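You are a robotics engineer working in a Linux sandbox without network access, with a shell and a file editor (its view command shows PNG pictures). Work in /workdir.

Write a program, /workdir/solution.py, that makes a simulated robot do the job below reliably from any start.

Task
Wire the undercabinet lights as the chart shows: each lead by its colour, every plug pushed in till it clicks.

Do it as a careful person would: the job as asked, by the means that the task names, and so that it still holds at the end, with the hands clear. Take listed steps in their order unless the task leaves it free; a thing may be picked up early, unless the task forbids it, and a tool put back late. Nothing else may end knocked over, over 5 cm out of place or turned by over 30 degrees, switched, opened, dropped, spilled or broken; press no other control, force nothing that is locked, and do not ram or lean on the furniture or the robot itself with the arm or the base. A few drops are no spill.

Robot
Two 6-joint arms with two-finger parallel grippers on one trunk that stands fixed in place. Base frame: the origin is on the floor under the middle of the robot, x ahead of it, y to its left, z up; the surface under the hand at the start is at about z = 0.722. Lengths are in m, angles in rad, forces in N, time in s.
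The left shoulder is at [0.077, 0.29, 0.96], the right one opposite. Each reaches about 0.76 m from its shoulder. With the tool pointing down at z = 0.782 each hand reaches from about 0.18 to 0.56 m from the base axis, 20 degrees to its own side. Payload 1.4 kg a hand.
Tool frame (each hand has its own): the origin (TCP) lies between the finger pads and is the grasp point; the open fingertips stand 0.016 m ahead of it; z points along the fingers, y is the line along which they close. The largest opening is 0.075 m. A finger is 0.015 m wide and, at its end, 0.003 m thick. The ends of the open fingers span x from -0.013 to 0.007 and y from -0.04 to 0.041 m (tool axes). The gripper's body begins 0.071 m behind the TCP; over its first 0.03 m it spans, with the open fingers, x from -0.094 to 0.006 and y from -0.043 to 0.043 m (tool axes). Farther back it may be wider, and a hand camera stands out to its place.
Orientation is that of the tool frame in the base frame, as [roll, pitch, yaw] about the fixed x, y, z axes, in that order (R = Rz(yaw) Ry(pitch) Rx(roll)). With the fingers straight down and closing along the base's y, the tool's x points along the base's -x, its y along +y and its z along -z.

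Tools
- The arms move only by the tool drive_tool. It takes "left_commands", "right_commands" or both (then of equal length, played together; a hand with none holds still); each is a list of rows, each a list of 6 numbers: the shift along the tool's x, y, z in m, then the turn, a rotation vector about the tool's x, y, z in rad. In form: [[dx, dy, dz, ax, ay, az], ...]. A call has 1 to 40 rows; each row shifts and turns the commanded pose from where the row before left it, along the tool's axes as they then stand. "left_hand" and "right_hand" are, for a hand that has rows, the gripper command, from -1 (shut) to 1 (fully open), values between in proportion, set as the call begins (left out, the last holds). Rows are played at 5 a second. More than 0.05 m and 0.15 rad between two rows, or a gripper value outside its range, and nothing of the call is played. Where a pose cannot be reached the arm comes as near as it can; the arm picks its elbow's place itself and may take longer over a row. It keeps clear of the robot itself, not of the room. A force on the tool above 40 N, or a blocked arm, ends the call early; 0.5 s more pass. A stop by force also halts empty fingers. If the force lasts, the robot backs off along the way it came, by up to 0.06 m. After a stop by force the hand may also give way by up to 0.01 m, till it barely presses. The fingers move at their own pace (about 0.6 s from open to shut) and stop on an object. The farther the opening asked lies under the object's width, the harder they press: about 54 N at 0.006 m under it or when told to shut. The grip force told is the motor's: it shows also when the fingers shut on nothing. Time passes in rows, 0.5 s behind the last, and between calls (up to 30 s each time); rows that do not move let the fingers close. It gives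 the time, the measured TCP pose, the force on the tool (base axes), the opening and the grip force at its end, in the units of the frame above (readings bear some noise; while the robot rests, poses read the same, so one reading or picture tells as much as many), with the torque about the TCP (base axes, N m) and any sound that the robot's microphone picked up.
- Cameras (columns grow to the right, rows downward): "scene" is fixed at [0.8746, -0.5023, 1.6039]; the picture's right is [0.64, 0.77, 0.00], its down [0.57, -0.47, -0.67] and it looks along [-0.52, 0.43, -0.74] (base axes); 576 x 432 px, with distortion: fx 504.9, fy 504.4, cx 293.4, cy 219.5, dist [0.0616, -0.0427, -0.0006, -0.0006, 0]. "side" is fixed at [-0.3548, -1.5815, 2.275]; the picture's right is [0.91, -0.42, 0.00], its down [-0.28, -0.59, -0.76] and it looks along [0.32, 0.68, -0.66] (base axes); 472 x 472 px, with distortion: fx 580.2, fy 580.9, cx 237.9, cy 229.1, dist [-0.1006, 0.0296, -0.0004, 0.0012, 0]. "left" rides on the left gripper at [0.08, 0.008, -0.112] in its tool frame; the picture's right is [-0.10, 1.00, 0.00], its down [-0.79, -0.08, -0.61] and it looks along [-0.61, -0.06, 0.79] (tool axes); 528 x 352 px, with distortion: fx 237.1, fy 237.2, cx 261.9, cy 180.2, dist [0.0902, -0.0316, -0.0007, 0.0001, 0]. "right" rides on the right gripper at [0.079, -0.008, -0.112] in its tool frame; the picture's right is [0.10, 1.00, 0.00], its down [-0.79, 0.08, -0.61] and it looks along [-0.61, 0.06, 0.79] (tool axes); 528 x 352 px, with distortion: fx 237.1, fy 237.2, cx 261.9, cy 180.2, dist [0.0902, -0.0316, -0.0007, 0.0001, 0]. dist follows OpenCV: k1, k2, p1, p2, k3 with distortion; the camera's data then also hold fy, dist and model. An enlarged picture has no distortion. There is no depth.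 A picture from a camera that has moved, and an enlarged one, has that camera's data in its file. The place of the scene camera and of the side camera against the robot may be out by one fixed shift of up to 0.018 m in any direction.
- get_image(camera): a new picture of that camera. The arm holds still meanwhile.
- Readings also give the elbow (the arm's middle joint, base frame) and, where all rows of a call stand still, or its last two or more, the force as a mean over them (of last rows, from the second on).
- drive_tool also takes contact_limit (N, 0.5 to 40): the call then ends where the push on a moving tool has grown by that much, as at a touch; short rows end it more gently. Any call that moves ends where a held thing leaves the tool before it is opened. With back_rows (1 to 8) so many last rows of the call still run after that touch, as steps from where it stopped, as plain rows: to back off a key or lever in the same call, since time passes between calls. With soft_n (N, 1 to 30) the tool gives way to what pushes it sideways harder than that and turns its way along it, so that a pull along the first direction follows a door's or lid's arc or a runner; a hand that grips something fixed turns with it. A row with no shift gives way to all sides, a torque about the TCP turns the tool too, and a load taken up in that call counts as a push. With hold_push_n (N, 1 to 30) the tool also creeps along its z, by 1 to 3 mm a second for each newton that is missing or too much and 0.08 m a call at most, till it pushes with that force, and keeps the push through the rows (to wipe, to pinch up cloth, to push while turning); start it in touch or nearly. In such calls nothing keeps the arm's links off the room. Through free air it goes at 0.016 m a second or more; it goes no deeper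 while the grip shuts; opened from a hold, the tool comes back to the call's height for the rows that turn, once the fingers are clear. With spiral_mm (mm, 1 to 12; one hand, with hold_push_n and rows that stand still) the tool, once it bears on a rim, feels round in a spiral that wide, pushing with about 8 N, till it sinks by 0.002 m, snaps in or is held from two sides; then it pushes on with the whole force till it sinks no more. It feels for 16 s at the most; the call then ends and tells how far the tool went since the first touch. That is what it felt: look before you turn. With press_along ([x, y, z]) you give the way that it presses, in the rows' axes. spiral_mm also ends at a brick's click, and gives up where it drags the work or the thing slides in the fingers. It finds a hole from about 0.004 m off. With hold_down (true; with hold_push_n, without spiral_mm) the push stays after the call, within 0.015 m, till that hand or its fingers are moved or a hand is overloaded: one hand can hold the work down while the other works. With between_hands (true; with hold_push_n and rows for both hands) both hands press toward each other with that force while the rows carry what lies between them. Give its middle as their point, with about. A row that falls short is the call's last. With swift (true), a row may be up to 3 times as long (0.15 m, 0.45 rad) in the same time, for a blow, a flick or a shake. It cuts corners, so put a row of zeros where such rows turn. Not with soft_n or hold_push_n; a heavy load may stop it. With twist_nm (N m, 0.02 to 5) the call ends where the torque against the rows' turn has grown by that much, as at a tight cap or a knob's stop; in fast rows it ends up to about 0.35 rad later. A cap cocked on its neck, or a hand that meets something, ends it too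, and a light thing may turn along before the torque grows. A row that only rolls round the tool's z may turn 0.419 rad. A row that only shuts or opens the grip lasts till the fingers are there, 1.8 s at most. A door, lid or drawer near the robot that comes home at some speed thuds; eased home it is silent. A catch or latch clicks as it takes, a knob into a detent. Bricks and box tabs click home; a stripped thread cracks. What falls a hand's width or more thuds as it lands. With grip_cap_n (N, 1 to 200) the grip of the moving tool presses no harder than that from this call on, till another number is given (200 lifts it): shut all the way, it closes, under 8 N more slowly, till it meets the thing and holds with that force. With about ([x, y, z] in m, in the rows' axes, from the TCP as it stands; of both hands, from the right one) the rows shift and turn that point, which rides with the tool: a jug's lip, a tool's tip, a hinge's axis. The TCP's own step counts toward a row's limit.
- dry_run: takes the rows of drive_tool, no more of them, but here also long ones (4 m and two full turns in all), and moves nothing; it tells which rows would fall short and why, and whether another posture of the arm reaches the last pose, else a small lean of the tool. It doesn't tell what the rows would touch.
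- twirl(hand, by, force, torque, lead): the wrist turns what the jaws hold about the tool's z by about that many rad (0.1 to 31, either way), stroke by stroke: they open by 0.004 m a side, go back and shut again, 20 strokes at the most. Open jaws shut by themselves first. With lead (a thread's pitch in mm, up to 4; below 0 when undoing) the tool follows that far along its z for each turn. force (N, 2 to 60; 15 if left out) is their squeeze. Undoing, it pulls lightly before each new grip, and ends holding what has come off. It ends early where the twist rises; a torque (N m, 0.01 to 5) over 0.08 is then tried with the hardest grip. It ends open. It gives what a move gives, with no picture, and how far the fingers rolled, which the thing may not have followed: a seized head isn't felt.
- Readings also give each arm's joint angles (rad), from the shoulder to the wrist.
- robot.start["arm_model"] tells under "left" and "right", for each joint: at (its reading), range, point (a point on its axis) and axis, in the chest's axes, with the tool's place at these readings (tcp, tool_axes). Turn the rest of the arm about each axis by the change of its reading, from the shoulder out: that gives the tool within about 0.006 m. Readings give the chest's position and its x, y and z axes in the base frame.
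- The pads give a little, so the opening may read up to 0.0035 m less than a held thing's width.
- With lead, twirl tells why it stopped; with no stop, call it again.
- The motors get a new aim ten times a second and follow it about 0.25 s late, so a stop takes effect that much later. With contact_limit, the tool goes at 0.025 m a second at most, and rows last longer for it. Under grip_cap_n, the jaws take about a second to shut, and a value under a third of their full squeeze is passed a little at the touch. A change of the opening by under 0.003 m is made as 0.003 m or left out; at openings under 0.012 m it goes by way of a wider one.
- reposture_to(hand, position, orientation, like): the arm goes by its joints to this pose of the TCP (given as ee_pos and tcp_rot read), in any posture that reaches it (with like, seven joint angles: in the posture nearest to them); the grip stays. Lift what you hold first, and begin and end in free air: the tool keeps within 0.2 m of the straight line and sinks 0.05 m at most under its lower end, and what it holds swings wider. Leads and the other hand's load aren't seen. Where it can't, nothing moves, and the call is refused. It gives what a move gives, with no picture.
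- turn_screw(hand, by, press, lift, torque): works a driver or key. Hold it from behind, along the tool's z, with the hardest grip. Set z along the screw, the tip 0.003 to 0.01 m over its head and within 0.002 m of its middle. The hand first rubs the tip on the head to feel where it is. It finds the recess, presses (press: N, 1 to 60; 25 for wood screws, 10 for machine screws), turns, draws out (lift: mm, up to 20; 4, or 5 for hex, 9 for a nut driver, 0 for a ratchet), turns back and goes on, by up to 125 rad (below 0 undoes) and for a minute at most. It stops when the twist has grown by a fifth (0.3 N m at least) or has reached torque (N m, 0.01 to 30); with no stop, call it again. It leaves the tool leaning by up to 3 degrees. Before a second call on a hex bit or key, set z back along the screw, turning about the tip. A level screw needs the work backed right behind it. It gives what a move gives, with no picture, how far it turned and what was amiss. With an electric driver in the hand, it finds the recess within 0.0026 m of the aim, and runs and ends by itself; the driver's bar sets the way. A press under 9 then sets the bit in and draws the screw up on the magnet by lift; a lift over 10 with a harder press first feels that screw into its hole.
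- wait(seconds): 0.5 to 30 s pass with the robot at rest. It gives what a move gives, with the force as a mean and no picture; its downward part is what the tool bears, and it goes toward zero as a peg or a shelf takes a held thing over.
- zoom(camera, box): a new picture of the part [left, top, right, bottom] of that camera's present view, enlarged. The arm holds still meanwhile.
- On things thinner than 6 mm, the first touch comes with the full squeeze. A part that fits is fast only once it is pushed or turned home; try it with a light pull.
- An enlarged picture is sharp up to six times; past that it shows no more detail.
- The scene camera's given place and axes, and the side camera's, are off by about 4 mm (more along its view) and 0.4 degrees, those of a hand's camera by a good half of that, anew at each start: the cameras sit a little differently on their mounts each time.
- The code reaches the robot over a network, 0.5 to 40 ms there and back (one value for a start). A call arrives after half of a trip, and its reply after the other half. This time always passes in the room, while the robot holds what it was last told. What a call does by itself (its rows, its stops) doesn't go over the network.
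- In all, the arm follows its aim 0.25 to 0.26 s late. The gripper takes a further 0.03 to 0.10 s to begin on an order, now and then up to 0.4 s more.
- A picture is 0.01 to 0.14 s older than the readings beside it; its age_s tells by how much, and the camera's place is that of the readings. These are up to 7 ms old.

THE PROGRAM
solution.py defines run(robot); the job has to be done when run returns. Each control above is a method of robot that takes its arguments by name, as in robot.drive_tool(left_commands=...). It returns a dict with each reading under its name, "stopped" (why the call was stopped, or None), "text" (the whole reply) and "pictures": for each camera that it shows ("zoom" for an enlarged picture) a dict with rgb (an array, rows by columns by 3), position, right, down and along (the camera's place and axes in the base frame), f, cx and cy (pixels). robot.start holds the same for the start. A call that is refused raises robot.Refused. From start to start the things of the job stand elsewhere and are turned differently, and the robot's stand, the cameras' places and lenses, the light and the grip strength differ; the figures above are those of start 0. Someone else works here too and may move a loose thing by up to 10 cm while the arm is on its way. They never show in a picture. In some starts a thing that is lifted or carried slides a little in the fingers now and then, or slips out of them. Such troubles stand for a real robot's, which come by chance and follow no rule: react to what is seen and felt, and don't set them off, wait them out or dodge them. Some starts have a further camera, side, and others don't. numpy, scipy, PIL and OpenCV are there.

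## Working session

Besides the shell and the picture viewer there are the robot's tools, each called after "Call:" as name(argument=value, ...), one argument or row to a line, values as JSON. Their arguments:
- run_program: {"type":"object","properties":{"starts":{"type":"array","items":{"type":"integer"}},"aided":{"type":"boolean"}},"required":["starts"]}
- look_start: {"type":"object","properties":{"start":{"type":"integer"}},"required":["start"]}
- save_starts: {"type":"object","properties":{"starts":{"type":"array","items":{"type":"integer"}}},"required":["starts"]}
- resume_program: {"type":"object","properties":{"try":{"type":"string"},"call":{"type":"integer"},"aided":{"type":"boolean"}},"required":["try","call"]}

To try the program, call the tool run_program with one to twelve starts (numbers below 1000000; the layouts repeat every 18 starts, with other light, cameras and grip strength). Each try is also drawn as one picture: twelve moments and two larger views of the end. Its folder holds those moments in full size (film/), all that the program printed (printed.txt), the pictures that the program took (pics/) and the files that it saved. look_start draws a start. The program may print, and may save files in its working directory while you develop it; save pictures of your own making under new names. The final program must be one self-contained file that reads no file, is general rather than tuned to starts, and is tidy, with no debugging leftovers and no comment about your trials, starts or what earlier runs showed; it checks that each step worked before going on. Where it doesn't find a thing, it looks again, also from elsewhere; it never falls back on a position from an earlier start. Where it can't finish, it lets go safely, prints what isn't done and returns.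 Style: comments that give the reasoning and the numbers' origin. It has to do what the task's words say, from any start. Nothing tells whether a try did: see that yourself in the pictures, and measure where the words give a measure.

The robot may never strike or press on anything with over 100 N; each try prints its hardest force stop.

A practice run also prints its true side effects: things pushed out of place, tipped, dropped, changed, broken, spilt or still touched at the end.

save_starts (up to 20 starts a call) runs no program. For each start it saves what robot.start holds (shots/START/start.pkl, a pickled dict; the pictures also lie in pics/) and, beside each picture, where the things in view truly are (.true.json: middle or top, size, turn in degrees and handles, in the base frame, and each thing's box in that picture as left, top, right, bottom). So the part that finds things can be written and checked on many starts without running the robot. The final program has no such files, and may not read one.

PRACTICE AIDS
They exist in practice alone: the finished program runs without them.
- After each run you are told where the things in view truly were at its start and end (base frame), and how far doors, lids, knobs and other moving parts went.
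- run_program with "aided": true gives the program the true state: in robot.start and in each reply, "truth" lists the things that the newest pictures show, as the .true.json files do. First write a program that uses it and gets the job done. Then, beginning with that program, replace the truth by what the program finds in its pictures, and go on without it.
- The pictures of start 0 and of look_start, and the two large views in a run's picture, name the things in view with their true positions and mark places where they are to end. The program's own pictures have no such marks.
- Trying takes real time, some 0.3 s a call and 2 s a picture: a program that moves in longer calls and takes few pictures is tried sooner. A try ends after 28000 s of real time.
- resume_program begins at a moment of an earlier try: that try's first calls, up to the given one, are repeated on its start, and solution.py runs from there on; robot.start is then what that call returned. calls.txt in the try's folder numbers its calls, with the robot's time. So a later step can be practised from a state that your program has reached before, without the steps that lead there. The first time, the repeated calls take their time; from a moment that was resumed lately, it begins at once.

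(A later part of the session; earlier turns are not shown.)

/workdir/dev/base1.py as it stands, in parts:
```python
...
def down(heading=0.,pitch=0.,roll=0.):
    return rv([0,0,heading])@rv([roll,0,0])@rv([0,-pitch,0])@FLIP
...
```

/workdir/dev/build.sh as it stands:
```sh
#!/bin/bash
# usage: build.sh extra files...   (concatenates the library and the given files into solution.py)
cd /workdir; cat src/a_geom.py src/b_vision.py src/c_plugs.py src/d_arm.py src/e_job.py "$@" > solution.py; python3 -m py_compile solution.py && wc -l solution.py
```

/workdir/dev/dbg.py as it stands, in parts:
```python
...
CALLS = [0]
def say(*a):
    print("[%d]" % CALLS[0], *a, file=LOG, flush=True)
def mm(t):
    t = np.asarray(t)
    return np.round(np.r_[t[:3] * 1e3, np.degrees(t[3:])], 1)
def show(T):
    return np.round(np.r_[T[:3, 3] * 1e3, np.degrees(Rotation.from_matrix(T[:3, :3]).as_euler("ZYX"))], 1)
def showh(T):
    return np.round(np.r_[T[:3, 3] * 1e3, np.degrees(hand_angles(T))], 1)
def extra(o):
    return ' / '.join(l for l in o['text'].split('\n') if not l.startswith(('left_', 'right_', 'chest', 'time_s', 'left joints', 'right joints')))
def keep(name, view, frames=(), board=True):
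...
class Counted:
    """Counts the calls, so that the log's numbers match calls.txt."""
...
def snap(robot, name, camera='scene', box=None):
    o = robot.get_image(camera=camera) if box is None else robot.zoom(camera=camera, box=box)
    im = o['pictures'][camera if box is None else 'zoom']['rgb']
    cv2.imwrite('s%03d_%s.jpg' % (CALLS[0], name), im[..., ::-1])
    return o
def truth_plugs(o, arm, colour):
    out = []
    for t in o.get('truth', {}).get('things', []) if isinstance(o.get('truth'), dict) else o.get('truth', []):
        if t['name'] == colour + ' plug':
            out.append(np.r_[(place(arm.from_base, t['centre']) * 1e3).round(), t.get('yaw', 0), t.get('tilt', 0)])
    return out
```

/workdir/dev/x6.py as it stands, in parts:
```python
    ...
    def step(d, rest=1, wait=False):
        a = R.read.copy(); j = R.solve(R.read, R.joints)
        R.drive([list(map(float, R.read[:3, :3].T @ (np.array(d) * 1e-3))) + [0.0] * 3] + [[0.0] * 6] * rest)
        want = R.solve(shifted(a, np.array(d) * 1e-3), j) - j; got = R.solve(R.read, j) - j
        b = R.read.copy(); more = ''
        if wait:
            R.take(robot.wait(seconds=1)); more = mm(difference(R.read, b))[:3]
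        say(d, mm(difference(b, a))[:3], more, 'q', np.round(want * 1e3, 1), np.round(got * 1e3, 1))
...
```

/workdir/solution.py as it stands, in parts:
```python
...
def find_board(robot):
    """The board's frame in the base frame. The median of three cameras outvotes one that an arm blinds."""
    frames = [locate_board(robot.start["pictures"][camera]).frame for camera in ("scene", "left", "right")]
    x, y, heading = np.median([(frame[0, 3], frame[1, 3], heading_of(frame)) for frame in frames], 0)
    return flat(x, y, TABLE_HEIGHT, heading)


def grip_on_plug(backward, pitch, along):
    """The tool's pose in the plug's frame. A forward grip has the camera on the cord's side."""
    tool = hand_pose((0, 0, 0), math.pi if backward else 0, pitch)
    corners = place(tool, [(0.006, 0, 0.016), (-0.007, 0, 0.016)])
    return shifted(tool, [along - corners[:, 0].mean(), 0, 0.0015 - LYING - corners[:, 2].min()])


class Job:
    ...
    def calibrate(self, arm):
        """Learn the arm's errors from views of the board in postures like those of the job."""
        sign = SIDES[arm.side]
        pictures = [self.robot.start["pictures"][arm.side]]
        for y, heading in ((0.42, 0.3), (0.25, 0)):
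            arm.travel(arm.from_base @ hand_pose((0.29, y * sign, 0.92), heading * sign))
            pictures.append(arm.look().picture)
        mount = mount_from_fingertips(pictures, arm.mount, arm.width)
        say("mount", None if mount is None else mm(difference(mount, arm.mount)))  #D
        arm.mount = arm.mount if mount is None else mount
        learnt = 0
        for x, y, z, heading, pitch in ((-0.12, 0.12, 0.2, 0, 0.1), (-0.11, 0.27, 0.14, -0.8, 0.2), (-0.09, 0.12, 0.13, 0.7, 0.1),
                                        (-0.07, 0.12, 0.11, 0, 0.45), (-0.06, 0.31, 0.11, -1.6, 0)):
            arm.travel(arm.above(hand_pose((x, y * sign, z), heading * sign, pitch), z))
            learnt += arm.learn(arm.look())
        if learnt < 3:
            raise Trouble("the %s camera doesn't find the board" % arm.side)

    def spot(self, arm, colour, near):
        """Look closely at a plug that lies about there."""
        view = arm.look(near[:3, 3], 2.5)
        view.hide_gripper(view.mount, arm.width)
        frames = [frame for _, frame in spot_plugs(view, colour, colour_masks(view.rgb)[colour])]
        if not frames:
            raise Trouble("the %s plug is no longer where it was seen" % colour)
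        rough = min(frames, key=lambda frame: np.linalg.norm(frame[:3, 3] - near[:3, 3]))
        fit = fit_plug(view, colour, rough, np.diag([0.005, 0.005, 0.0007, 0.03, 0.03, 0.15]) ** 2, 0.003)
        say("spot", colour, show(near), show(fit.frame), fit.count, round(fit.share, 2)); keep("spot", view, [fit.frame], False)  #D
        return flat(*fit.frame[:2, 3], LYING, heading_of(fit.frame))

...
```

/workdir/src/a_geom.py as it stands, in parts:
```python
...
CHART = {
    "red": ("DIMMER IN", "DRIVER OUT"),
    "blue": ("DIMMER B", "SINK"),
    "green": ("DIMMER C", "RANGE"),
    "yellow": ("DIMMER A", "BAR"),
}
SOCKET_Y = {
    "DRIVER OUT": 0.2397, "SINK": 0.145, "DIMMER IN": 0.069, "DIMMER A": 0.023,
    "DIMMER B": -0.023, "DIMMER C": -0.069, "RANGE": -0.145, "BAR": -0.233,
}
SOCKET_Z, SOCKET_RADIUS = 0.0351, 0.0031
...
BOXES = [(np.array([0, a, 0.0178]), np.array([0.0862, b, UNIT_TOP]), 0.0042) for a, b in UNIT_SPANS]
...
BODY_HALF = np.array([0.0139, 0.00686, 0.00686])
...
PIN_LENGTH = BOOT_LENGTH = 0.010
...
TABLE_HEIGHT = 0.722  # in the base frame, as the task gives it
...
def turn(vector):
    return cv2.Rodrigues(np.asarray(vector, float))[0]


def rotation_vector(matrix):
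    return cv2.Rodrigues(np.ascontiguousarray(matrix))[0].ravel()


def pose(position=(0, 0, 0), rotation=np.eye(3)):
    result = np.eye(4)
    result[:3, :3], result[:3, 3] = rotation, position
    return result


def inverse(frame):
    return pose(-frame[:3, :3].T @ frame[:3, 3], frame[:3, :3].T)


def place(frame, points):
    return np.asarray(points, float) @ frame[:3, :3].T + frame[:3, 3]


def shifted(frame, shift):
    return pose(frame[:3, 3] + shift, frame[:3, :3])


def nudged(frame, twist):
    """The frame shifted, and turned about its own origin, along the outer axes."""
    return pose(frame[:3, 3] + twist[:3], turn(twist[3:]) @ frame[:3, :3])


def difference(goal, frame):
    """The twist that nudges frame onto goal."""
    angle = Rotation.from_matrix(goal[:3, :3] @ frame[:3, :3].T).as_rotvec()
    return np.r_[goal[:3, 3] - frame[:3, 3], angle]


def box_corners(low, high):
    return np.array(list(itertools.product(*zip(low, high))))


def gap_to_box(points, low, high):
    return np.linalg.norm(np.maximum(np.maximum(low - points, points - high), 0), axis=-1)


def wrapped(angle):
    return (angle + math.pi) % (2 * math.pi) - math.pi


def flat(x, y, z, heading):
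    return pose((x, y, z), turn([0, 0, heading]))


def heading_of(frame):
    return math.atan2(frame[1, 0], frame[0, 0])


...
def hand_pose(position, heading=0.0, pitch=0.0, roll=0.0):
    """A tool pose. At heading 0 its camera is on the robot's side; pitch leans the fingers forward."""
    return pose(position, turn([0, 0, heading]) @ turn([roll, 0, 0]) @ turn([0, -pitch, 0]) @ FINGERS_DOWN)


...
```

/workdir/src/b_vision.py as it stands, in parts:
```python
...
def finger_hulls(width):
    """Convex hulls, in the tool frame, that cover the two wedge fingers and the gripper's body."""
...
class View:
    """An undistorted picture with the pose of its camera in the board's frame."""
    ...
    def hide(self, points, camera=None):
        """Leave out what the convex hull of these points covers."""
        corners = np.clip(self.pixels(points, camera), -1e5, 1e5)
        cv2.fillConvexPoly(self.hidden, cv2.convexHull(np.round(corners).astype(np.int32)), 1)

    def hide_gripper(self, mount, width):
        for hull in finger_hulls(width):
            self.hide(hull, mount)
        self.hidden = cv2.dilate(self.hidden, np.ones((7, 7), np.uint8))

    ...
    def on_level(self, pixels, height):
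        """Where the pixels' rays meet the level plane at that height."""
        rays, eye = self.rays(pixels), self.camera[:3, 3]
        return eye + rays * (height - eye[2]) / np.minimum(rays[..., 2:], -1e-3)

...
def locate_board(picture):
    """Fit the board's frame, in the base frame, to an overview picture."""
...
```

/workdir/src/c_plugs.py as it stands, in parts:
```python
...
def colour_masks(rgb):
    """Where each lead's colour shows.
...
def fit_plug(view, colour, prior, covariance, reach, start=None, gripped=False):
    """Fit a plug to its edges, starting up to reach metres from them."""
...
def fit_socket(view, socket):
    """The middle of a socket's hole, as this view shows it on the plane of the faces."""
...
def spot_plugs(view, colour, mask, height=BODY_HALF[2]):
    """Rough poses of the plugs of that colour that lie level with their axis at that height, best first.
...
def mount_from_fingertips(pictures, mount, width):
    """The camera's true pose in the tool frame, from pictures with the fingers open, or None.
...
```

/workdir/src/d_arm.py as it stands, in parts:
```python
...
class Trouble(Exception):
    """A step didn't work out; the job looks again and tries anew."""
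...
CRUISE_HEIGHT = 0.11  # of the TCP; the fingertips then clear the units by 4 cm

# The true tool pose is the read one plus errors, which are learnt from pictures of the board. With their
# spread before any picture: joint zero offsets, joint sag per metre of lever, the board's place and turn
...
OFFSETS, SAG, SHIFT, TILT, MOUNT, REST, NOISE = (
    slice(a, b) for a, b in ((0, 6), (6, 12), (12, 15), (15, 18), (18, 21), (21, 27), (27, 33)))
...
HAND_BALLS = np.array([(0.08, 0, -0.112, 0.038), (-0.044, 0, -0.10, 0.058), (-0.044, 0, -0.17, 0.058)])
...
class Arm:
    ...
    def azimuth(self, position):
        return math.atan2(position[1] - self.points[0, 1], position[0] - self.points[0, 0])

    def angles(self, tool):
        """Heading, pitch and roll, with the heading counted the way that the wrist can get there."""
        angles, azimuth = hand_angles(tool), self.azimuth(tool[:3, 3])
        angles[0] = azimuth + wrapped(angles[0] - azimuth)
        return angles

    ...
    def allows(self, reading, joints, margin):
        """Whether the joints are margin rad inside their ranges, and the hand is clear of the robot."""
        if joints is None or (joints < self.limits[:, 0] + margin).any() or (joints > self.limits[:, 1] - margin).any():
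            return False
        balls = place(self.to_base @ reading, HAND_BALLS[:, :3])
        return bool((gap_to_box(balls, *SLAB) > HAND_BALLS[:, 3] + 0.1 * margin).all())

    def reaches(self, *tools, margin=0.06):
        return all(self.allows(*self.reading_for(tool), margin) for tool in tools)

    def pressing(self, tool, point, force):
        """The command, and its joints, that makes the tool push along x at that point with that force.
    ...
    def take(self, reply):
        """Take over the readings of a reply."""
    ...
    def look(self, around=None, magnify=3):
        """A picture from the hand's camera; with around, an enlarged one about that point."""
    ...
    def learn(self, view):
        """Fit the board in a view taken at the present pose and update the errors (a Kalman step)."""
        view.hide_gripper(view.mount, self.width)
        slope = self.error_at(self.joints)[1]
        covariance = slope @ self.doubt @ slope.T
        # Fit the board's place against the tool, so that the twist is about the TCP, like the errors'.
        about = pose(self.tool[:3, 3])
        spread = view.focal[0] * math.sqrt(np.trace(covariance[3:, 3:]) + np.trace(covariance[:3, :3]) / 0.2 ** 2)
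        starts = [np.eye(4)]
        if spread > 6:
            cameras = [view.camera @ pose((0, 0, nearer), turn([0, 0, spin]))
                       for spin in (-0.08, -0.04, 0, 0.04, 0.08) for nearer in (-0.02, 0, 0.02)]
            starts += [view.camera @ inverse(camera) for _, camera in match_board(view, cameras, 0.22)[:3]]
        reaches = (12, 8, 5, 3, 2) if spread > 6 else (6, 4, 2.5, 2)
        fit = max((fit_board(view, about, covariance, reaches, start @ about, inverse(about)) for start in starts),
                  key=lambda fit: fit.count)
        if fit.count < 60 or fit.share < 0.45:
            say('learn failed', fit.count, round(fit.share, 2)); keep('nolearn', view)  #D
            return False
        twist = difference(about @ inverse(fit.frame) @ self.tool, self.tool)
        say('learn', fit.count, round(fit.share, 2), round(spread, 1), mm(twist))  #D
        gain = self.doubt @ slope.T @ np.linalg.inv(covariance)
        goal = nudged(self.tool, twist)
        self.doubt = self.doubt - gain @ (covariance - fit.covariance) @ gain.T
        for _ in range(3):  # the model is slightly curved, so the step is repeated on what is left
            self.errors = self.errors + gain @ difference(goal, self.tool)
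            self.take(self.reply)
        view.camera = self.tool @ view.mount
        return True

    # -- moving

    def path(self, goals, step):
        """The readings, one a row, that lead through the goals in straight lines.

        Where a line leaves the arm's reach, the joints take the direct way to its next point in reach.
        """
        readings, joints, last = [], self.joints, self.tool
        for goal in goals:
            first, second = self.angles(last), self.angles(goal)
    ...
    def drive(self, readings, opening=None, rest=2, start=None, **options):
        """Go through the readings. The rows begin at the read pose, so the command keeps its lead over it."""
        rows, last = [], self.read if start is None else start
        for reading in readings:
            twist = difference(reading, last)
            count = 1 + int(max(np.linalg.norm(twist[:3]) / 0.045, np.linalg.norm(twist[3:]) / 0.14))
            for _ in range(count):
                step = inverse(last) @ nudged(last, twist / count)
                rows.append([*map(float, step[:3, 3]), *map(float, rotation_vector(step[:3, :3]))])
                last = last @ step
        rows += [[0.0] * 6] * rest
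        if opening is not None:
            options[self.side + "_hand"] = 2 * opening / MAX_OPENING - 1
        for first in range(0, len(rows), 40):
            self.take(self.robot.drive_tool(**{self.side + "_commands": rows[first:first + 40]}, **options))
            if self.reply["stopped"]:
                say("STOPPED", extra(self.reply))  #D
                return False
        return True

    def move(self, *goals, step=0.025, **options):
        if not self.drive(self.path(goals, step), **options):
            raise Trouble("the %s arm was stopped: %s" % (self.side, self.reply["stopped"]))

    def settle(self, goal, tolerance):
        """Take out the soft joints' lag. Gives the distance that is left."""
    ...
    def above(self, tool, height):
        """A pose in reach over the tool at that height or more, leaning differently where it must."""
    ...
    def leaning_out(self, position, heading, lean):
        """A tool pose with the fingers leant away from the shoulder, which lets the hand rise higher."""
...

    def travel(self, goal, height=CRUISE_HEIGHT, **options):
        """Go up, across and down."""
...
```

View /workdir/tmp/m1.png

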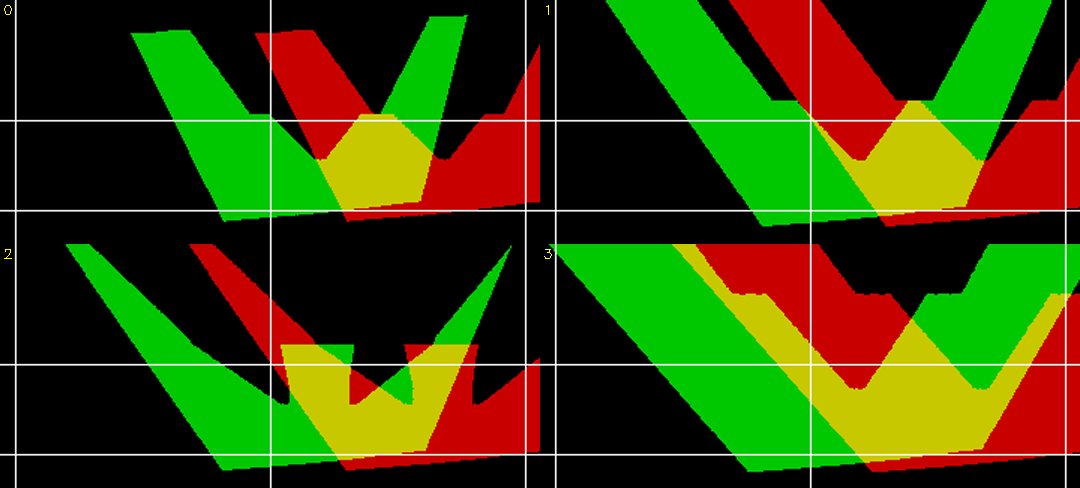

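```bash
cd /workdir && cat > src/e_job.py <<'E'


# ---------------------------------------------------------------------------
# Grips
# ---------------------------------------------------------------------------

LYING = BODY_HALF[2]  # the height of a plug's axis on the table
HOVER = pose((0, 0, -0.045))  # from a grip to the pose from which the hand has its last look


def grip_on_plug(backward, pitch):
    """The tool's pose in the plug's frame. A forward grip has the camera on the cord's side.

    The fingertips end 1.5 mm above the plug's underside. In a forward grip they are 4 mm behind its
    middle, so that the fingers, which widen upward, stay clear of the socket's face.
    """
    tool = hand_pose((0, 0, 0), math.pi if backward else 0, pitch)
    corners = place(tool, [(0.006, 0, 0.016), (-0.007, 0, 0.016)])
    along = 0 if backward else -0.004
    return shifted(tool, [along - corners[:, 0].mean(), 0, 0.0015 - LYING - corners[:, 2].min()])


def clear_of_board(tool, opening):
    """Whether fingers and camera keep off the board and its units."""
    points = []
    for hull in np.array(finger_hulls(opening)[:2]):
        points += [hull[:4] + part * (hull[4:] - hull[:4]) for part in np.linspace(0, 1, 9)]
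    points, balls = place(tool, np.vstack(points)), place(tool, HAND_BALLS[:, :3])
    return all(gap_to_box(points, low, high).min() > 0.001 and (gap_to_box(balls, low, high) > HAND_BALLS[:, 3]).all()
               for low, high, _ in BOXES)


def room_beside(plug, points):
    """How far from the plug's axis the nearest of these table points lies, where the fingers come down."""
    local = place(inverse(plug), np.c_[points, np.zeros(len(points))])
    beside = np.sort(np.abs(local[np.abs(local[:, 0] + 0.002) < 0.011, 1]))
    return beside[2] if len(beside) > 2 else math.inf  # one or two points may be grain


# ---------------------------------------------------------------------------
# The job
# ---------------------------------------------------------------------------

SIDES = {"left": 1, "right": -1}
TOUCHING, SEATED = -BODY_HALF[0] - PIN_LENGTH, -BODY_HALF[0]  # x of a plug's middle at the face and when home
MOST_PUSH = 22


def find_board(robot):
    """The board's frame in the base frame. The median of three cameras outvotes one that an arm blinds."""
    frames = [locate_board(robot.start["pictures"][camera]).frame for camera in ("scene", "left", "right")]
    x, y, heading = np.median([(frame[0, 3], frame[1, 3], heading_of(frame)) for frame in frames], 0)
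    return flat(x, y, TABLE_HEIGHT, heading)


def at_socket(socket, x, roll=0.0):
    return pose((x, SOCKET_Y[socket], SOCKET_Z), turn([roll, 0, 0]))


class Sight:
    """What a look over the table showed: one lead's loose plugs, and table points of every colour."""

    def __init__(self, colour):
        self.colour, self.found = colour, []
        self.points = {name: np.zeros((0, 2)) for name in CHART}

    def add(self, view):
        masks = colour_masks(view.rgb)
        for name, mask in masks.items():
            rows, columns = np.nonzero(mask & (view.hidden == 0))
            self.points[name] = np.vstack([self.points[name], view.on_level(np.stack([columns, rows], 1), 0.003)[:, :2]])
        self.found += spot_plugs(view, self.colour, masks[self.colour])

    def plugs(self):
        plugs = []
        for score, plug in sorted(self.found, key=lambda entry: -entry[0]):
            if score > 0.95 and all(np.linalg.norm(plug[:3, 3] - other[:3, 3]) > 0.018 for other in plugs):
                plugs.append(plug)
        return plugs

    def others(self):
        return np.vstack([points for name, points in self.points.items() if name != self.colour])


class Job:
    def __init__(self, robot):
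        self.robot = robot
        board = find_board(robot)
        say("board", show(board))  #D
        self.arms = {side: Arm(robot, side, board) for side in SIDES}
        self.seated, self.calibrated, self.active = set(), set(), None

    # -- getting ready

    def park(self, arm):
        arm.travel(arm.from_base @ hand_pose((0.29, 0.45 * SIDES[arm.side], 0.93), 0.5 * SIDES[arm.side]))

    def use(self, side):
        """Give the table to that arm."""
        arm = self.arms[side]
        if self.active is not arm:
            self.park(self.arms["left" if side == "right" else "right"])
            self.active = arm
        if side not in self.calibrated:
            self.calibrate(arm)
            self.calibrated.add(side)
        return arm

    def calibrate(self, arm):
        """Learn the arm's errors from views of the board in postures like those of the job."""
        sign = SIDES[arm.side]
        pictures = [self.robot.start["pictures"][arm.side]]
        for y, heading in ((0.42, 0.3), (0.25, 0)):
            arm.travel(arm.from_base @ hand_pose((0.29, y * sign, 0.92), heading * sign))
            pictures.append(arm.look().picture)
        mount = mount_from_fingertips(pictures, arm.mount, arm.width)
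        say("mount", None if mount is None else mm(difference(mount, arm.mount)))  #D
        arm.mount = arm.mount if mount is None else mount
        learnt = 0
        for x, y, z, heading, pitch in ((-0.12, 0.12, 0.2, 0, 0.1), (-0.11, 0.27, 0.14, -0.8, 0.2), (-0.09, 0.12, 0.13, 0.7, 0.1),
                                        (-0.07, 0.12, 0.11, 0, 0.45), (-0.06, 0.31, 0.11, -1.6, 0)):
            arm.travel(arm.above(hand_pose((x, y * sign, z), heading * sign, pitch), z))
            learnt += arm.learn(arm.look())
        if learnt < 3:
            raise Trouble("the %s camera doesn't find the board" % arm.side)

    # -- finding plugs

    def overlook(self, arm, around=None, magnify=3):
        """A view in which the gripper and the plugs that are already in their sockets are left out."""
        view = arm.look(around, magnify)
        view.hide_gripper(view.mount, arm.width)
        for socket in self.seated:
            view.hide(place(at_socket(socket, SEATED), box_corners(-BODY_HALF - 0.004, BODY_HALF + 0.004)))
        return view

    def survey(self, arm, colour, count):
        """Look over the arm's side of the table, and farther afield till count loose plugs are seen."""
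        sight, sign = Sight(colour), SIDES[arm.side]
        for index, (x, y) in enumerate(((-0.2, 0.16), (-0.2, 0.46), (-0.06, 0.5), (-0.08, 0.2), (-0.2, -0.1), (-0.28, 0.32))):
            if index >= 2 and len(sight.plugs()) >= count:
                break
            arm.travel(arm.above(hand_pose((x, y * sign, 0.23)), 0.23), opening=0)
            view = self.overlook(arm)
            arm.learn(view)
            sight.add(view)
            keep("survey", view, sight.plugs(), False)  #D
        say("SURVEY", colour, *[show(p)[[0, 1, 3]] for p in sight.plugs()], [round(s, 2) for s, _ in sight.found], "truth", *truth_plugs(self.robot.last, arm, colour))  #D
        return sight

    def spot(self, arm, colour, near):
        """Look closely at a plug that lies about there."""
        view = self.overlook(arm, near[:3, 3], 2.5)
        frames = [frame for _, frame in spot_plugs(view, colour, colour_masks(view.rgb)[colour])]
        if not frames:
            keep("gone", view, [], False)  #D
            raise Trouble("the %s plug is no longer where it was seen" % colour)
        rough = min(frames, key=lambda frame: np.linalg.norm(frame[:3, 3] - near[:3, 3]))
        fit = fit_plug(view, colour, rough, np.diag([0.005, 0.005, 0.001, 0.1, 0.05, 0.15]) ** 2, 0.003)
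        say("spot", colour, show(near)[[0, 1, 3]], show(fit.frame), fit.count, round(fit.share, 2), "truth", *truth_plugs(self.robot.last, arm, colour)); keep("spot", view, [fit.frame], False)  #D
        plug = flat(*fit.frame[:2, 3], LYING, heading_of(fit.frame))
        if fit.share < 0.4 or np.linalg.norm(plug[:3, 3] - near[:3, 3]) > 0.025 or plug[:3, 0] @ near[:3, 0] < 0.8:
            raise Trouble("the %s plug doesn't lie as it was seen" % colour)
        return plug

    def in_hand(self, arm, colour, held):
        """The plug's pose in the tool frame, from a close look; it may have slid in the fingers."""
        view = arm.look(place(arm.tool, held[:3, 3] + 0.008 * held[:3, 0]), 3.5)
        own = View(view.picture, view.mount)
        covariance = np.diag([0.002, 0.001, 0.002, 0.01, 0.08, 0.01]) ** 2
        fit = fit_plug(own, colour, held, covariance, 0.003, gripped=True)
        if fit.share < 0.7:
            starts = [nudged(held, [x, 0, z, 0, tilt, 0]) for x, z in ((-0.005, 0), (0.005, 0), (0, 0.004), (0, 0)) for tilt in (-0.3, 0, 0.3)]
            fit = max((fit_plug(own, colour, held, 9 * covariance, 0.003, start, True) for start in starts), key=lambda fit: fit.share)
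        say("inhand", mm(difference(fit.frame, held)), fit.count, round(fit.share, 2)); keep("held", view, [arm.tool @ fit.frame])  #D
        if fit.share < 0.45:
            raise Trouble("the %s plug isn't in the fingers as it should be" % colour)
        return fit.frame, view

    # -- choosing grips

    def takes(self, arm, plug, grip, opening):
        tool = plug @ grip
        return arm.reaches(tool, tool @ HOVER) and clear_of_board(tool, opening)

    def roll_for(self, arm, socket, held):
        """The least roll about the plug's axis with which the arm can push it home, or None."""
        for roll in (0, 0.15, 0.3, 0.45):
            roll *= -SIDES[arm.side]
            gate, home = (at_socket(socket, x, roll) @ inverse(held) for x in (-0.06, SEATED))
            if arm.reaches(gate, home, margin=0.1) and arm.allows(*arm.pressing(home, place(home, held[:3, 3]), MOST_PUSH), 0.03):
                return roll
        return None

    def plugging_grip(self, arm, plug, socket, opening):
        """A forward grip in which the plug can be both picked up and pushed in, or None."""
        for pitch in (0.45, 0.55, 0.35, 0.27):
            grip = grip_on_plug(False, pitch)
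            if self.takes(arm, plug, grip, opening) and self.roll_for(arm, socket, inverse(grip)) is not None:
                return grip
        return None

    def turning_grip(self, arm, plug, opening):
        for backward in (True, False):
            for pitch in (-0.15, 0, -0.3, 0.15, 0.3, -0.45, 0.45, 0.6):
                grip = grip_on_plug(backward, pitch)
                if self.takes(arm, plug, grip, opening):
                    return grip
        return None

    # -- handling plugs

    def pick(self, arm, colour, plug, grip, opening):
        arm.travel(plug @ grip @ HOVER, opening=opening)
        plug = self.spot(arm, colour, plug)
        goal = plug @ grip
        over = shifted(goal, [0, 0, 0.016])
        arm.move(over, step=0.015, rest=1)
        arm.settle(over, 0.0015)
        arm.move(goal, step=0.008, rest=1)
        arm.settle(goal, 0.0015)
        held = inverse(arm.tool) @ plug
        arm.grip(0)
        say("closed", arm.width, mm(difference(arm.tool, goal)), arm.force.round(1))  #D
        if not 0.011 < arm.width < 0.0148:
            raise Trouble("the fingers closed on something other than the %s plug alone" % colour)
        held[1, 3] = 0  # the fingers centre it
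        return held

    def hang_and_turn(self, arm, over, heading):
        """Lift the lead by its plug till it hangs free, and turn the hand to that heading."""
        first, spot = arm.angles(arm.tool)[0], arm.tool[:3, 3]
        top = np.array([*over, 0.44])
        last = arm.azimuth(top) + wrapped(heading - arm.azimuth(top))
        first = np.clip(first, arm.azimuth(top) - 1.8, arm.azimuth(top) + 1.8)
        arm.move(arm.above(arm.tool, 0.07), arm.leaning_out((spot + top) / 2, first, 0.25), arm.leaning_out(top, first, 0.75),
                 arm.leaning_out(top, last, 0.75), step=0.02, rest=8)
        snap(self.robot, "hang"); say("hang", showh(arm.tool), *truth_plugs(self.robot.last, arm, self.colour))  #D

    def lay_out(self, arm, held, goal):
        """Lay the hanging lead on the table, drawing it toward the goal for the held plug."""
        tool, top = goal @ inverse(held), arm.tool[:3, 3]
        heading = arm.angles(arm.tool)[0]
        low = arm.above(tool, 0.1)
        arm.move(arm.leaning_out([*(0.85 * top[:2] + 0.15 * low[:2, 3]), 0.33], heading, 0.45), low, step=0.02)

    def set_down(self, arm, held, goal):
        tool = shifted(goal, [0, 0, 0.002]) @ inverse(held)
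        arm.move(shifted(tool, [0, 0, 0.015]))
        arm.move(tool, step=0.008)
        arm.grip(0.03)
        arm.move(shifted(arm.tool, [0, 0, 0.03]), rest=0)

    def landing(self, arm, held, sight, anchor):
        """A free place where the plug can be set down so that a forward grip reaches it."""
        sign, others = SIDES[arm.side], sight.others()
        options = []
        for x in (-0.11, -0.085, -0.135):
            for y in sign * np.arange(0.04, 0.45, 0.03):
                spots = [(x, y)] if anchor is not None else [(x, y), (-0.075, y + sign * 0.2)]
                room = min(np.sort(np.r_[np.linalg.norm(others - spot, axis=1), [1] * 4])[3] for spot in spots)
                if anchor is None or 0.1 < math.dist((x, y), anchor) < 0.28:
                    options.append((min(room, 0.06) - 0.05 * abs(y) - 0.1 * abs(x + 0.11), x, y))
        for _, x, y in sorted(options, reverse=True):
            way = -sign
            if anchor is not None:
                way = 1 if wrapped(heading_of(arm.tool @ held) - arm.azimuth(arm.tool[:3, 3])) > 0 else -1
            for offset in (1.15, 1.3, 1.45):
                goal = flat(x, y, LYING, arm.azimuth((x, y)) + way * offset)
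                if self.takes(arm, goal, inverse(held), 0.03):
                    return goal
        raise Trouble("there is no place to turn the %s plug" % sight.colour)

    def plug_in(self, arm, colour, held, socket):
        roll = self.roll_for(arm, socket, held)
        if roll is None:
            raise Trouble("the %s arm can't reach %s in this grip" % (arm.side, socket))
        aim = np.zeros(3)

        def tool_at(x):
            return shifted(at_socket(socket, x, roll), aim) @ inverse(held)

        def report(text):  #D
            say(text, mm(difference(arm.tool @ held, shifted(at_socket(socket, 0, roll), aim))), arm.force.round(1), extra(arm.reply))  #D

        arm.move(arm.above(arm.tool, 0.08), arm.above(tool_at(-0.07), 0.08), tool_at(-0.062))
        for _ in range(4):
            arm.move(tool_at(-0.054), rest=1)
            arm.move(tool_at(-0.047), rest=1)
            arm.move(tool_at(-0.041))
            arm.learn(arm.look())
            held, view = self.in_hand(arm, colour, held)
            hole = fit_socket(view, socket)
            aim = hole.frame[:3, 3] - at_socket(socket, 0)[:3, 3] if hole.share > 0.5 else np.zeros(3)
            say("hole", socket, roll, (aim * 1e3).round(2), hole.share); report("gate")  #D
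            for x in (-0.036, -0.032, -0.029):
                arm.move(tool_at(x), rest=1)
            arm.learn(arm.look())
            report("gate2")  #D
            arm.move(tool_at(-0.026), tool_at(-0.0215), rest=1)
            report("touch")  #D
            command, x = arm.read, (arm.tool @ held)[0, 3]

            def press(x, force):
                nonlocal command
                tool = tool_at(x)
                goal = arm.pressing(tool, place(tool, held[:3, 3]), force)[0]
                went = arm.drive([nudged(command, difference(goal, command) / 2), goal], start=command, rest=1)
                command = goal if went else arm.read
                report("push %.0f" % force)  #D
                return (arm.tool @ held)[0, 3]

            clicked, force = False, 0
            while force < MOST_PUSH and not clicked and not arm.reply["stopped"]:
                force += 2
                x = press(x + 0.0005, force)
                clicked = "snap" in arm.reply["text"]
                if force == 8 and not clicked:
                    depth = arm.measure(held)
                    say("depth", mm(difference(depth, shifted(at_socket(socket, 0, roll), aim))))  #D
                    if depth[0, 3] < TOUCHING + 0.0008:
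                        break
            if clicked and not arm.reply["stopped"]:
                force = min(force + 2, MOST_PUSH)
                x = press(x, force)
            if not arm.reply["stopped"]:
                for part in (0.6, 0.25, 0):
                    x = press(min(x, SEATED) if clicked else x - 0.001, part * force)
            if clicked:
                say("SEATED", socket, force, mm(difference(arm.measure(held), shifted(at_socket(socket, 0, roll), aim))))  #D
                arm.grip(0.028)
                arm.move(arm.tool @ pose((0, 0, -0.04)), step=0.015)
                self.check(arm, colour, socket, roll)
                return
            arm.move(tool_at(-0.035), tool_at(-0.06), step=0.008)
        raise Trouble("the %s plug doesn't go into %s" % (colour, socket))

    def check(self, arm, colour, socket, roll=0.0):
        arm.learn(arm.look())
        home = at_socket(socket, SEATED, roll)
        view = arm.look(home[:3, 3])
        view.hide_gripper(view.mount, arm.width)
        fit = fit_plug(view, colour, home, np.diag([0.005, 0.0005, 0.0005, 0.2, 0.05, 0.05]) ** 2, 0.005)
        say("check", socket, mm(difference(fit.frame, home)), round(fit.share, 2)); keep("check", view, [fit.frame])  #D
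        self.seated.add(socket)

    # -- a lead

    def advance(self, colour):
        """Look at a lead and take the next step with it."""
        self.colour = colour  #D
        sockets = [socket for socket in CHART[colour] if socket not in self.seated]
        sign = 1 if SOCKET_Y[CHART[colour][1]] > 0 else -1
        arm = self.use("left" if sign > 0 else "right")
        sight = self.survey(arm, colour, len(sockets))
        plugs = sorted(sight.plugs()[:len(sockets)], key=lambda plug: sign * plug[1, 3])
        if not plugs:
            raise Trouble("no loose %s plug is in sight" % colour)
        opening = 0.032
        laid_out = len(sockets) == 1 or all(abs(heading_of(plug)) < 2.2 for plug in plugs[1:])
        if laid_out:
            grip = self.plugging_grip(arm, plugs[0], sockets[0], opening)
            if grip is not None:
                return self.plug_in(arm, colour, self.pick(arm, colour, plugs[0], grip, opening), sockets[0])
        for plug in plugs[::-1]:
            grip = self.turning_grip(arm, plug, opening)
            if grip is not None:
                held = self.pick(arm, colour, plug, grip, opening)
                anchor = None if len(sockets) == 2 else (-0.04, SOCKET_Y[CHART[colour][0]])
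                goal = self.landing(arm, held, sight, anchor)
                say("landing", show(goal))  #D
                if anchor is None:
                    self.hang_and_turn(arm, (-0.075, goal[1, 3] + sign * 0.14), arm.angles(goal @ inverse(held))[0])
                    self.lay_out(arm, held, goal)
                else:
                    arm.travel(arm.above(goal @ inverse(held), 0.06), 0.06)
                return self.set_down(arm, held, goal)
        raise Trouble("no grip reaches a %s plug" % colour)

    def recover(self):
        arm = self.active
        arm.grip(0.03)
        arm.move(arm.above(arm.tool, CRUISE_HEIGHT))

    def run(self):
        for colour in ("green", "yellow", "blue", "red"):
            for _ in range(6):
                if set(CHART[colour]) <= self.seated:
                    break
                try:
                    self.advance(colour)
                except Trouble as trouble:
                    say("TROUBLE", trouble); snap(self.robot, "trouble")  #D
                    self.recover()
        self.park(self.active)
        say("END", sorted(self.seated), CALLS); snap(self.robot, "end")  #D


def run(robot):
    robot = Counted(robot)  #D
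    Job(robot).run()
E
python3 - <<'E'
p='/workdir/src/d_arm.py';s=open(p).read()
s=s.replace('''    # -- moving
''','''    def measure(self, held):
        """A held plug's pose by a picture alone; under load the arm bends beyond what its joints read."""
        before = self.errors, self.doubt
        self.doubt = self.doubt.copy()
        self.doubt[REST, REST] += np.diag([0.003] * 3 + [0.01] * 3) ** 2
        self.learn(self.look())
        plug = self.tool @ held
        self.errors, self.doubt = before
        self.take(self.reply)
        return plug

    # -- moving
''')
s=s.replace("        view.hide_gripper(view.mount, self.width)\n        slope","        view.hide_gripper(view.mount, self.width)\n        slope")
open(p,'w').write(s)
E
dev/build.sh dev/dbg.py
```

```text
1327 solution.py
```

Call:
run_program(
  starts=[0],
  aided=true,
)

```text
start 0: the program crashed; ended at 44 s after 24 calls; force stops 0; side effects: wj green lead b is still touched; picture: runs/014_start0/film.png
truly, at the start (base frame, m): red lead middle [0.502, 0.394, 0.725]; red plug middle [0.41, 0.488, 0.729], turned -126.0 degrees; red plug middle [0.385, 0.454, 0.729], turned -126.0 degrees; blue lead middle [0.363, 0.403, 0.73]; blue plug middle [0.234, 0.381, 0.729], turned -70.0 degrees; blue plug middle [0.248, 0.341, 0.729], turned -70.0 degrees; green lead middle [0.39, -0.284, 0.725]; green plug middle [0.258, -0.258, 0.729], turned -68.0 degrees; green plug middle [0.274, -0.297, 0.729], turned -68.0 degrees; yellow lead middle [0.353, -0.467, 0.725]; yellow plug middle [0.237, -0.405, 0.729], turned -109.0 degrees; yellow plug middle [0.223, -0.445, 0.729], turned -109.0 degrees
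truly, at the end (base frame, m): red lead middle [0.502, 0.394, 0.725]; red plug middle [0.41, 0.488, 0.729], turned -126.0 degrees; red plug middle [0.385, 0.454, 0.729], turned -126.0 degrees; blue lead middle [0.363, 0.403, 0.73]; blue plug middle [0.234, 0.381, 0.729], turned -70.0 degrees; blue plug middle [0.248, 0.341, 0.729], turned -70.0 degrees; green lead middle [0.39, -0.284, 0.725]; green plug middle [0.258, -0.258, 0.729], turned -68.0 degrees; green plug middle [0.274, -0.296, 0.729], turned -69.0 degrees; yellow lead middle [0.353, -0.467, 0.725]; yellow plug middle [0.237, -0.405, 0.729], turned -109.0 degrees; yellow plug middle [0.223, -0.445, 0.729], turned -109.0 degrees
Traceback (most recent call last):
  File "solution.py", line 1271, in run
    Job(robot).run()
    ~~~~~~~~~~~~~~^^
  File "solution.py", line 1261, in run
    self.advance(colour)
    ~~~~~~~~~~~~^^^^^^^^
  File "solution.py", line 1243, in advance
    self.hang_and_turn(arm, (-0.075, goal[1, 3] + sign * 0.14), arm.angles(goal @ inverse(held))[0])
    ~~~~~~~~~~~~~~~~~~^^^^^^^^^^^^^^^^^^^^^^^^^^^^^^^^^^^^^^^^^^^^^^^^^^^^^^^^^^^^^^^^^^^^^^^^^^^^^^
  File "solution.py", line 1106, in hang_and_turn
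    arm.move(arm.above(arm.tool, 0.07), arm.leaning_out((spot + top) / 2, first, 0.25), arm.leaning_out(top, first, 0.75),
    ~~~~~~~~^^^^^^^^^^^^^^^^^^^^^^^^^^^^^^^^^^^^^^^^^^^^^^^^^^^^^^^^^^^^^^^^^^^^^^^^^^^^^^^^^^^^^^^^^^^^^^^^^^^^^^^^^^^^^^
  File "solution.py", line 835, in move
    if not self.drive(self.path(goals, step), **options):
           ~~~~~~~~~~^^^^^^^^^^^^^^^^^^^^^^^^^^^^^^^^^^^
  File "solution.py", line 818, in drive
    twist = difference(reading, last)
  File "solution.py", line 82, in difference
    angle = Rotation.from_matrix(goal[:3, :3] @ frame[:3, :3].T).as_rotvec()
            ~~~~~~~~~~~~~~~~~~~~^^^^^^^^^^^^^^^^^^^^^^^^^^^^^^^^
  File "scipy/spatial/transform/_rotation.pyx", line 1143, in scipy.spatial.transform._rotation.Rotation.from_matrix
ValueError: Non-positive determinant (left-handed or null coordinate frame) in rotation matrix 0: [[ 0. -0. -0.]
 [-0.  0.  0.]
 [-0.  0.  0.]].
```

```bash
cd /workdir && python3 - <<'E'
p='/workdir/src/d_arm.py';s=open(p).read()
s=s.replace('''                step = inverse(last) @ nudged(last, twist / count)
                rows.append([*map(float, step[:3, 3]), *map(float, rotation_vector(step[:3, :3]))])
                last = last @ step
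''','''                rows.append((twist.reshape(2, 3) @ last[:3, :3] / count).ravel().tolist())
                last = nudged(last, twist / count)
''')
open(p,'w').write(s)
E
dev/build.sh dev/dbg.py
```

```text
1326 solution.py
```

Call:
run_program(
  starts=[0],
  aided=true,
)

```text
start 0: the program ran to its end; ended at 1041 s after 878 calls; force stops 0; side effects: none; picture: runs/015_start0/film.png
truly, at the start (base frame, m): red lead middle [0.502, 0.394, 0.725]; red plug middle [0.41, 0.488, 0.729], turned -126.0 degrees; red plug middle [0.385, 0.454, 0.729], turned -126.0 degrees; blue lead middle [0.363, 0.403, 0.73]; blue plug middle [0.234, 0.381, 0.729], turned -70.0 degrees; blue plug middle [0.248, 0.341, 0.729], turned -70.0 degrees; green lead middle [0.39, -0.284, 0.725]; green plug middle [0.258, -0.258, 0.729], turned -68.0 degrees; green plug middle [0.274, -0.297, 0.729], turned -68.0 degrees; yellow lead middle [0.353, -0.467, 0.725]; yellow plug middle [0.237, -0.405, 0.729], turned -109.0 degrees; yellow plug middle [0.223, -0.445, 0.729], turned -109.0 degrees
truly, at the end (base frame, m): red lead middle [0.294, 0.153, 0.737]; red plug middle [0.416, 0.072, 0.758], turned 90.0 degrees; red plug middle [0.416, 0.243, 0.758], turned 91.0 degrees; blue lead middle [0.29, 0.053, 0.736]; blue plug middle [0.414, -0.02, 0.758], turned 24.0 degrees; blue plug middle [0.392, 0.195, 0.729], turned 134.0 degrees; green lead middle [0.271, -0.16, 0.725]; green plug middle [0.397, -0.153, 0.729], turned 150.0 degrees; green plug middle [0.323, -0.038, 0.732], turned -169.0 degrees; yellow lead middle [0.307, -0.096, 0.737]; yellow plug middle [0.416, -0.23, 0.758], turned 90.0 degrees; yellow plug middle [0.416, 0.026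, 0.758], turned 91.0 degrees
```

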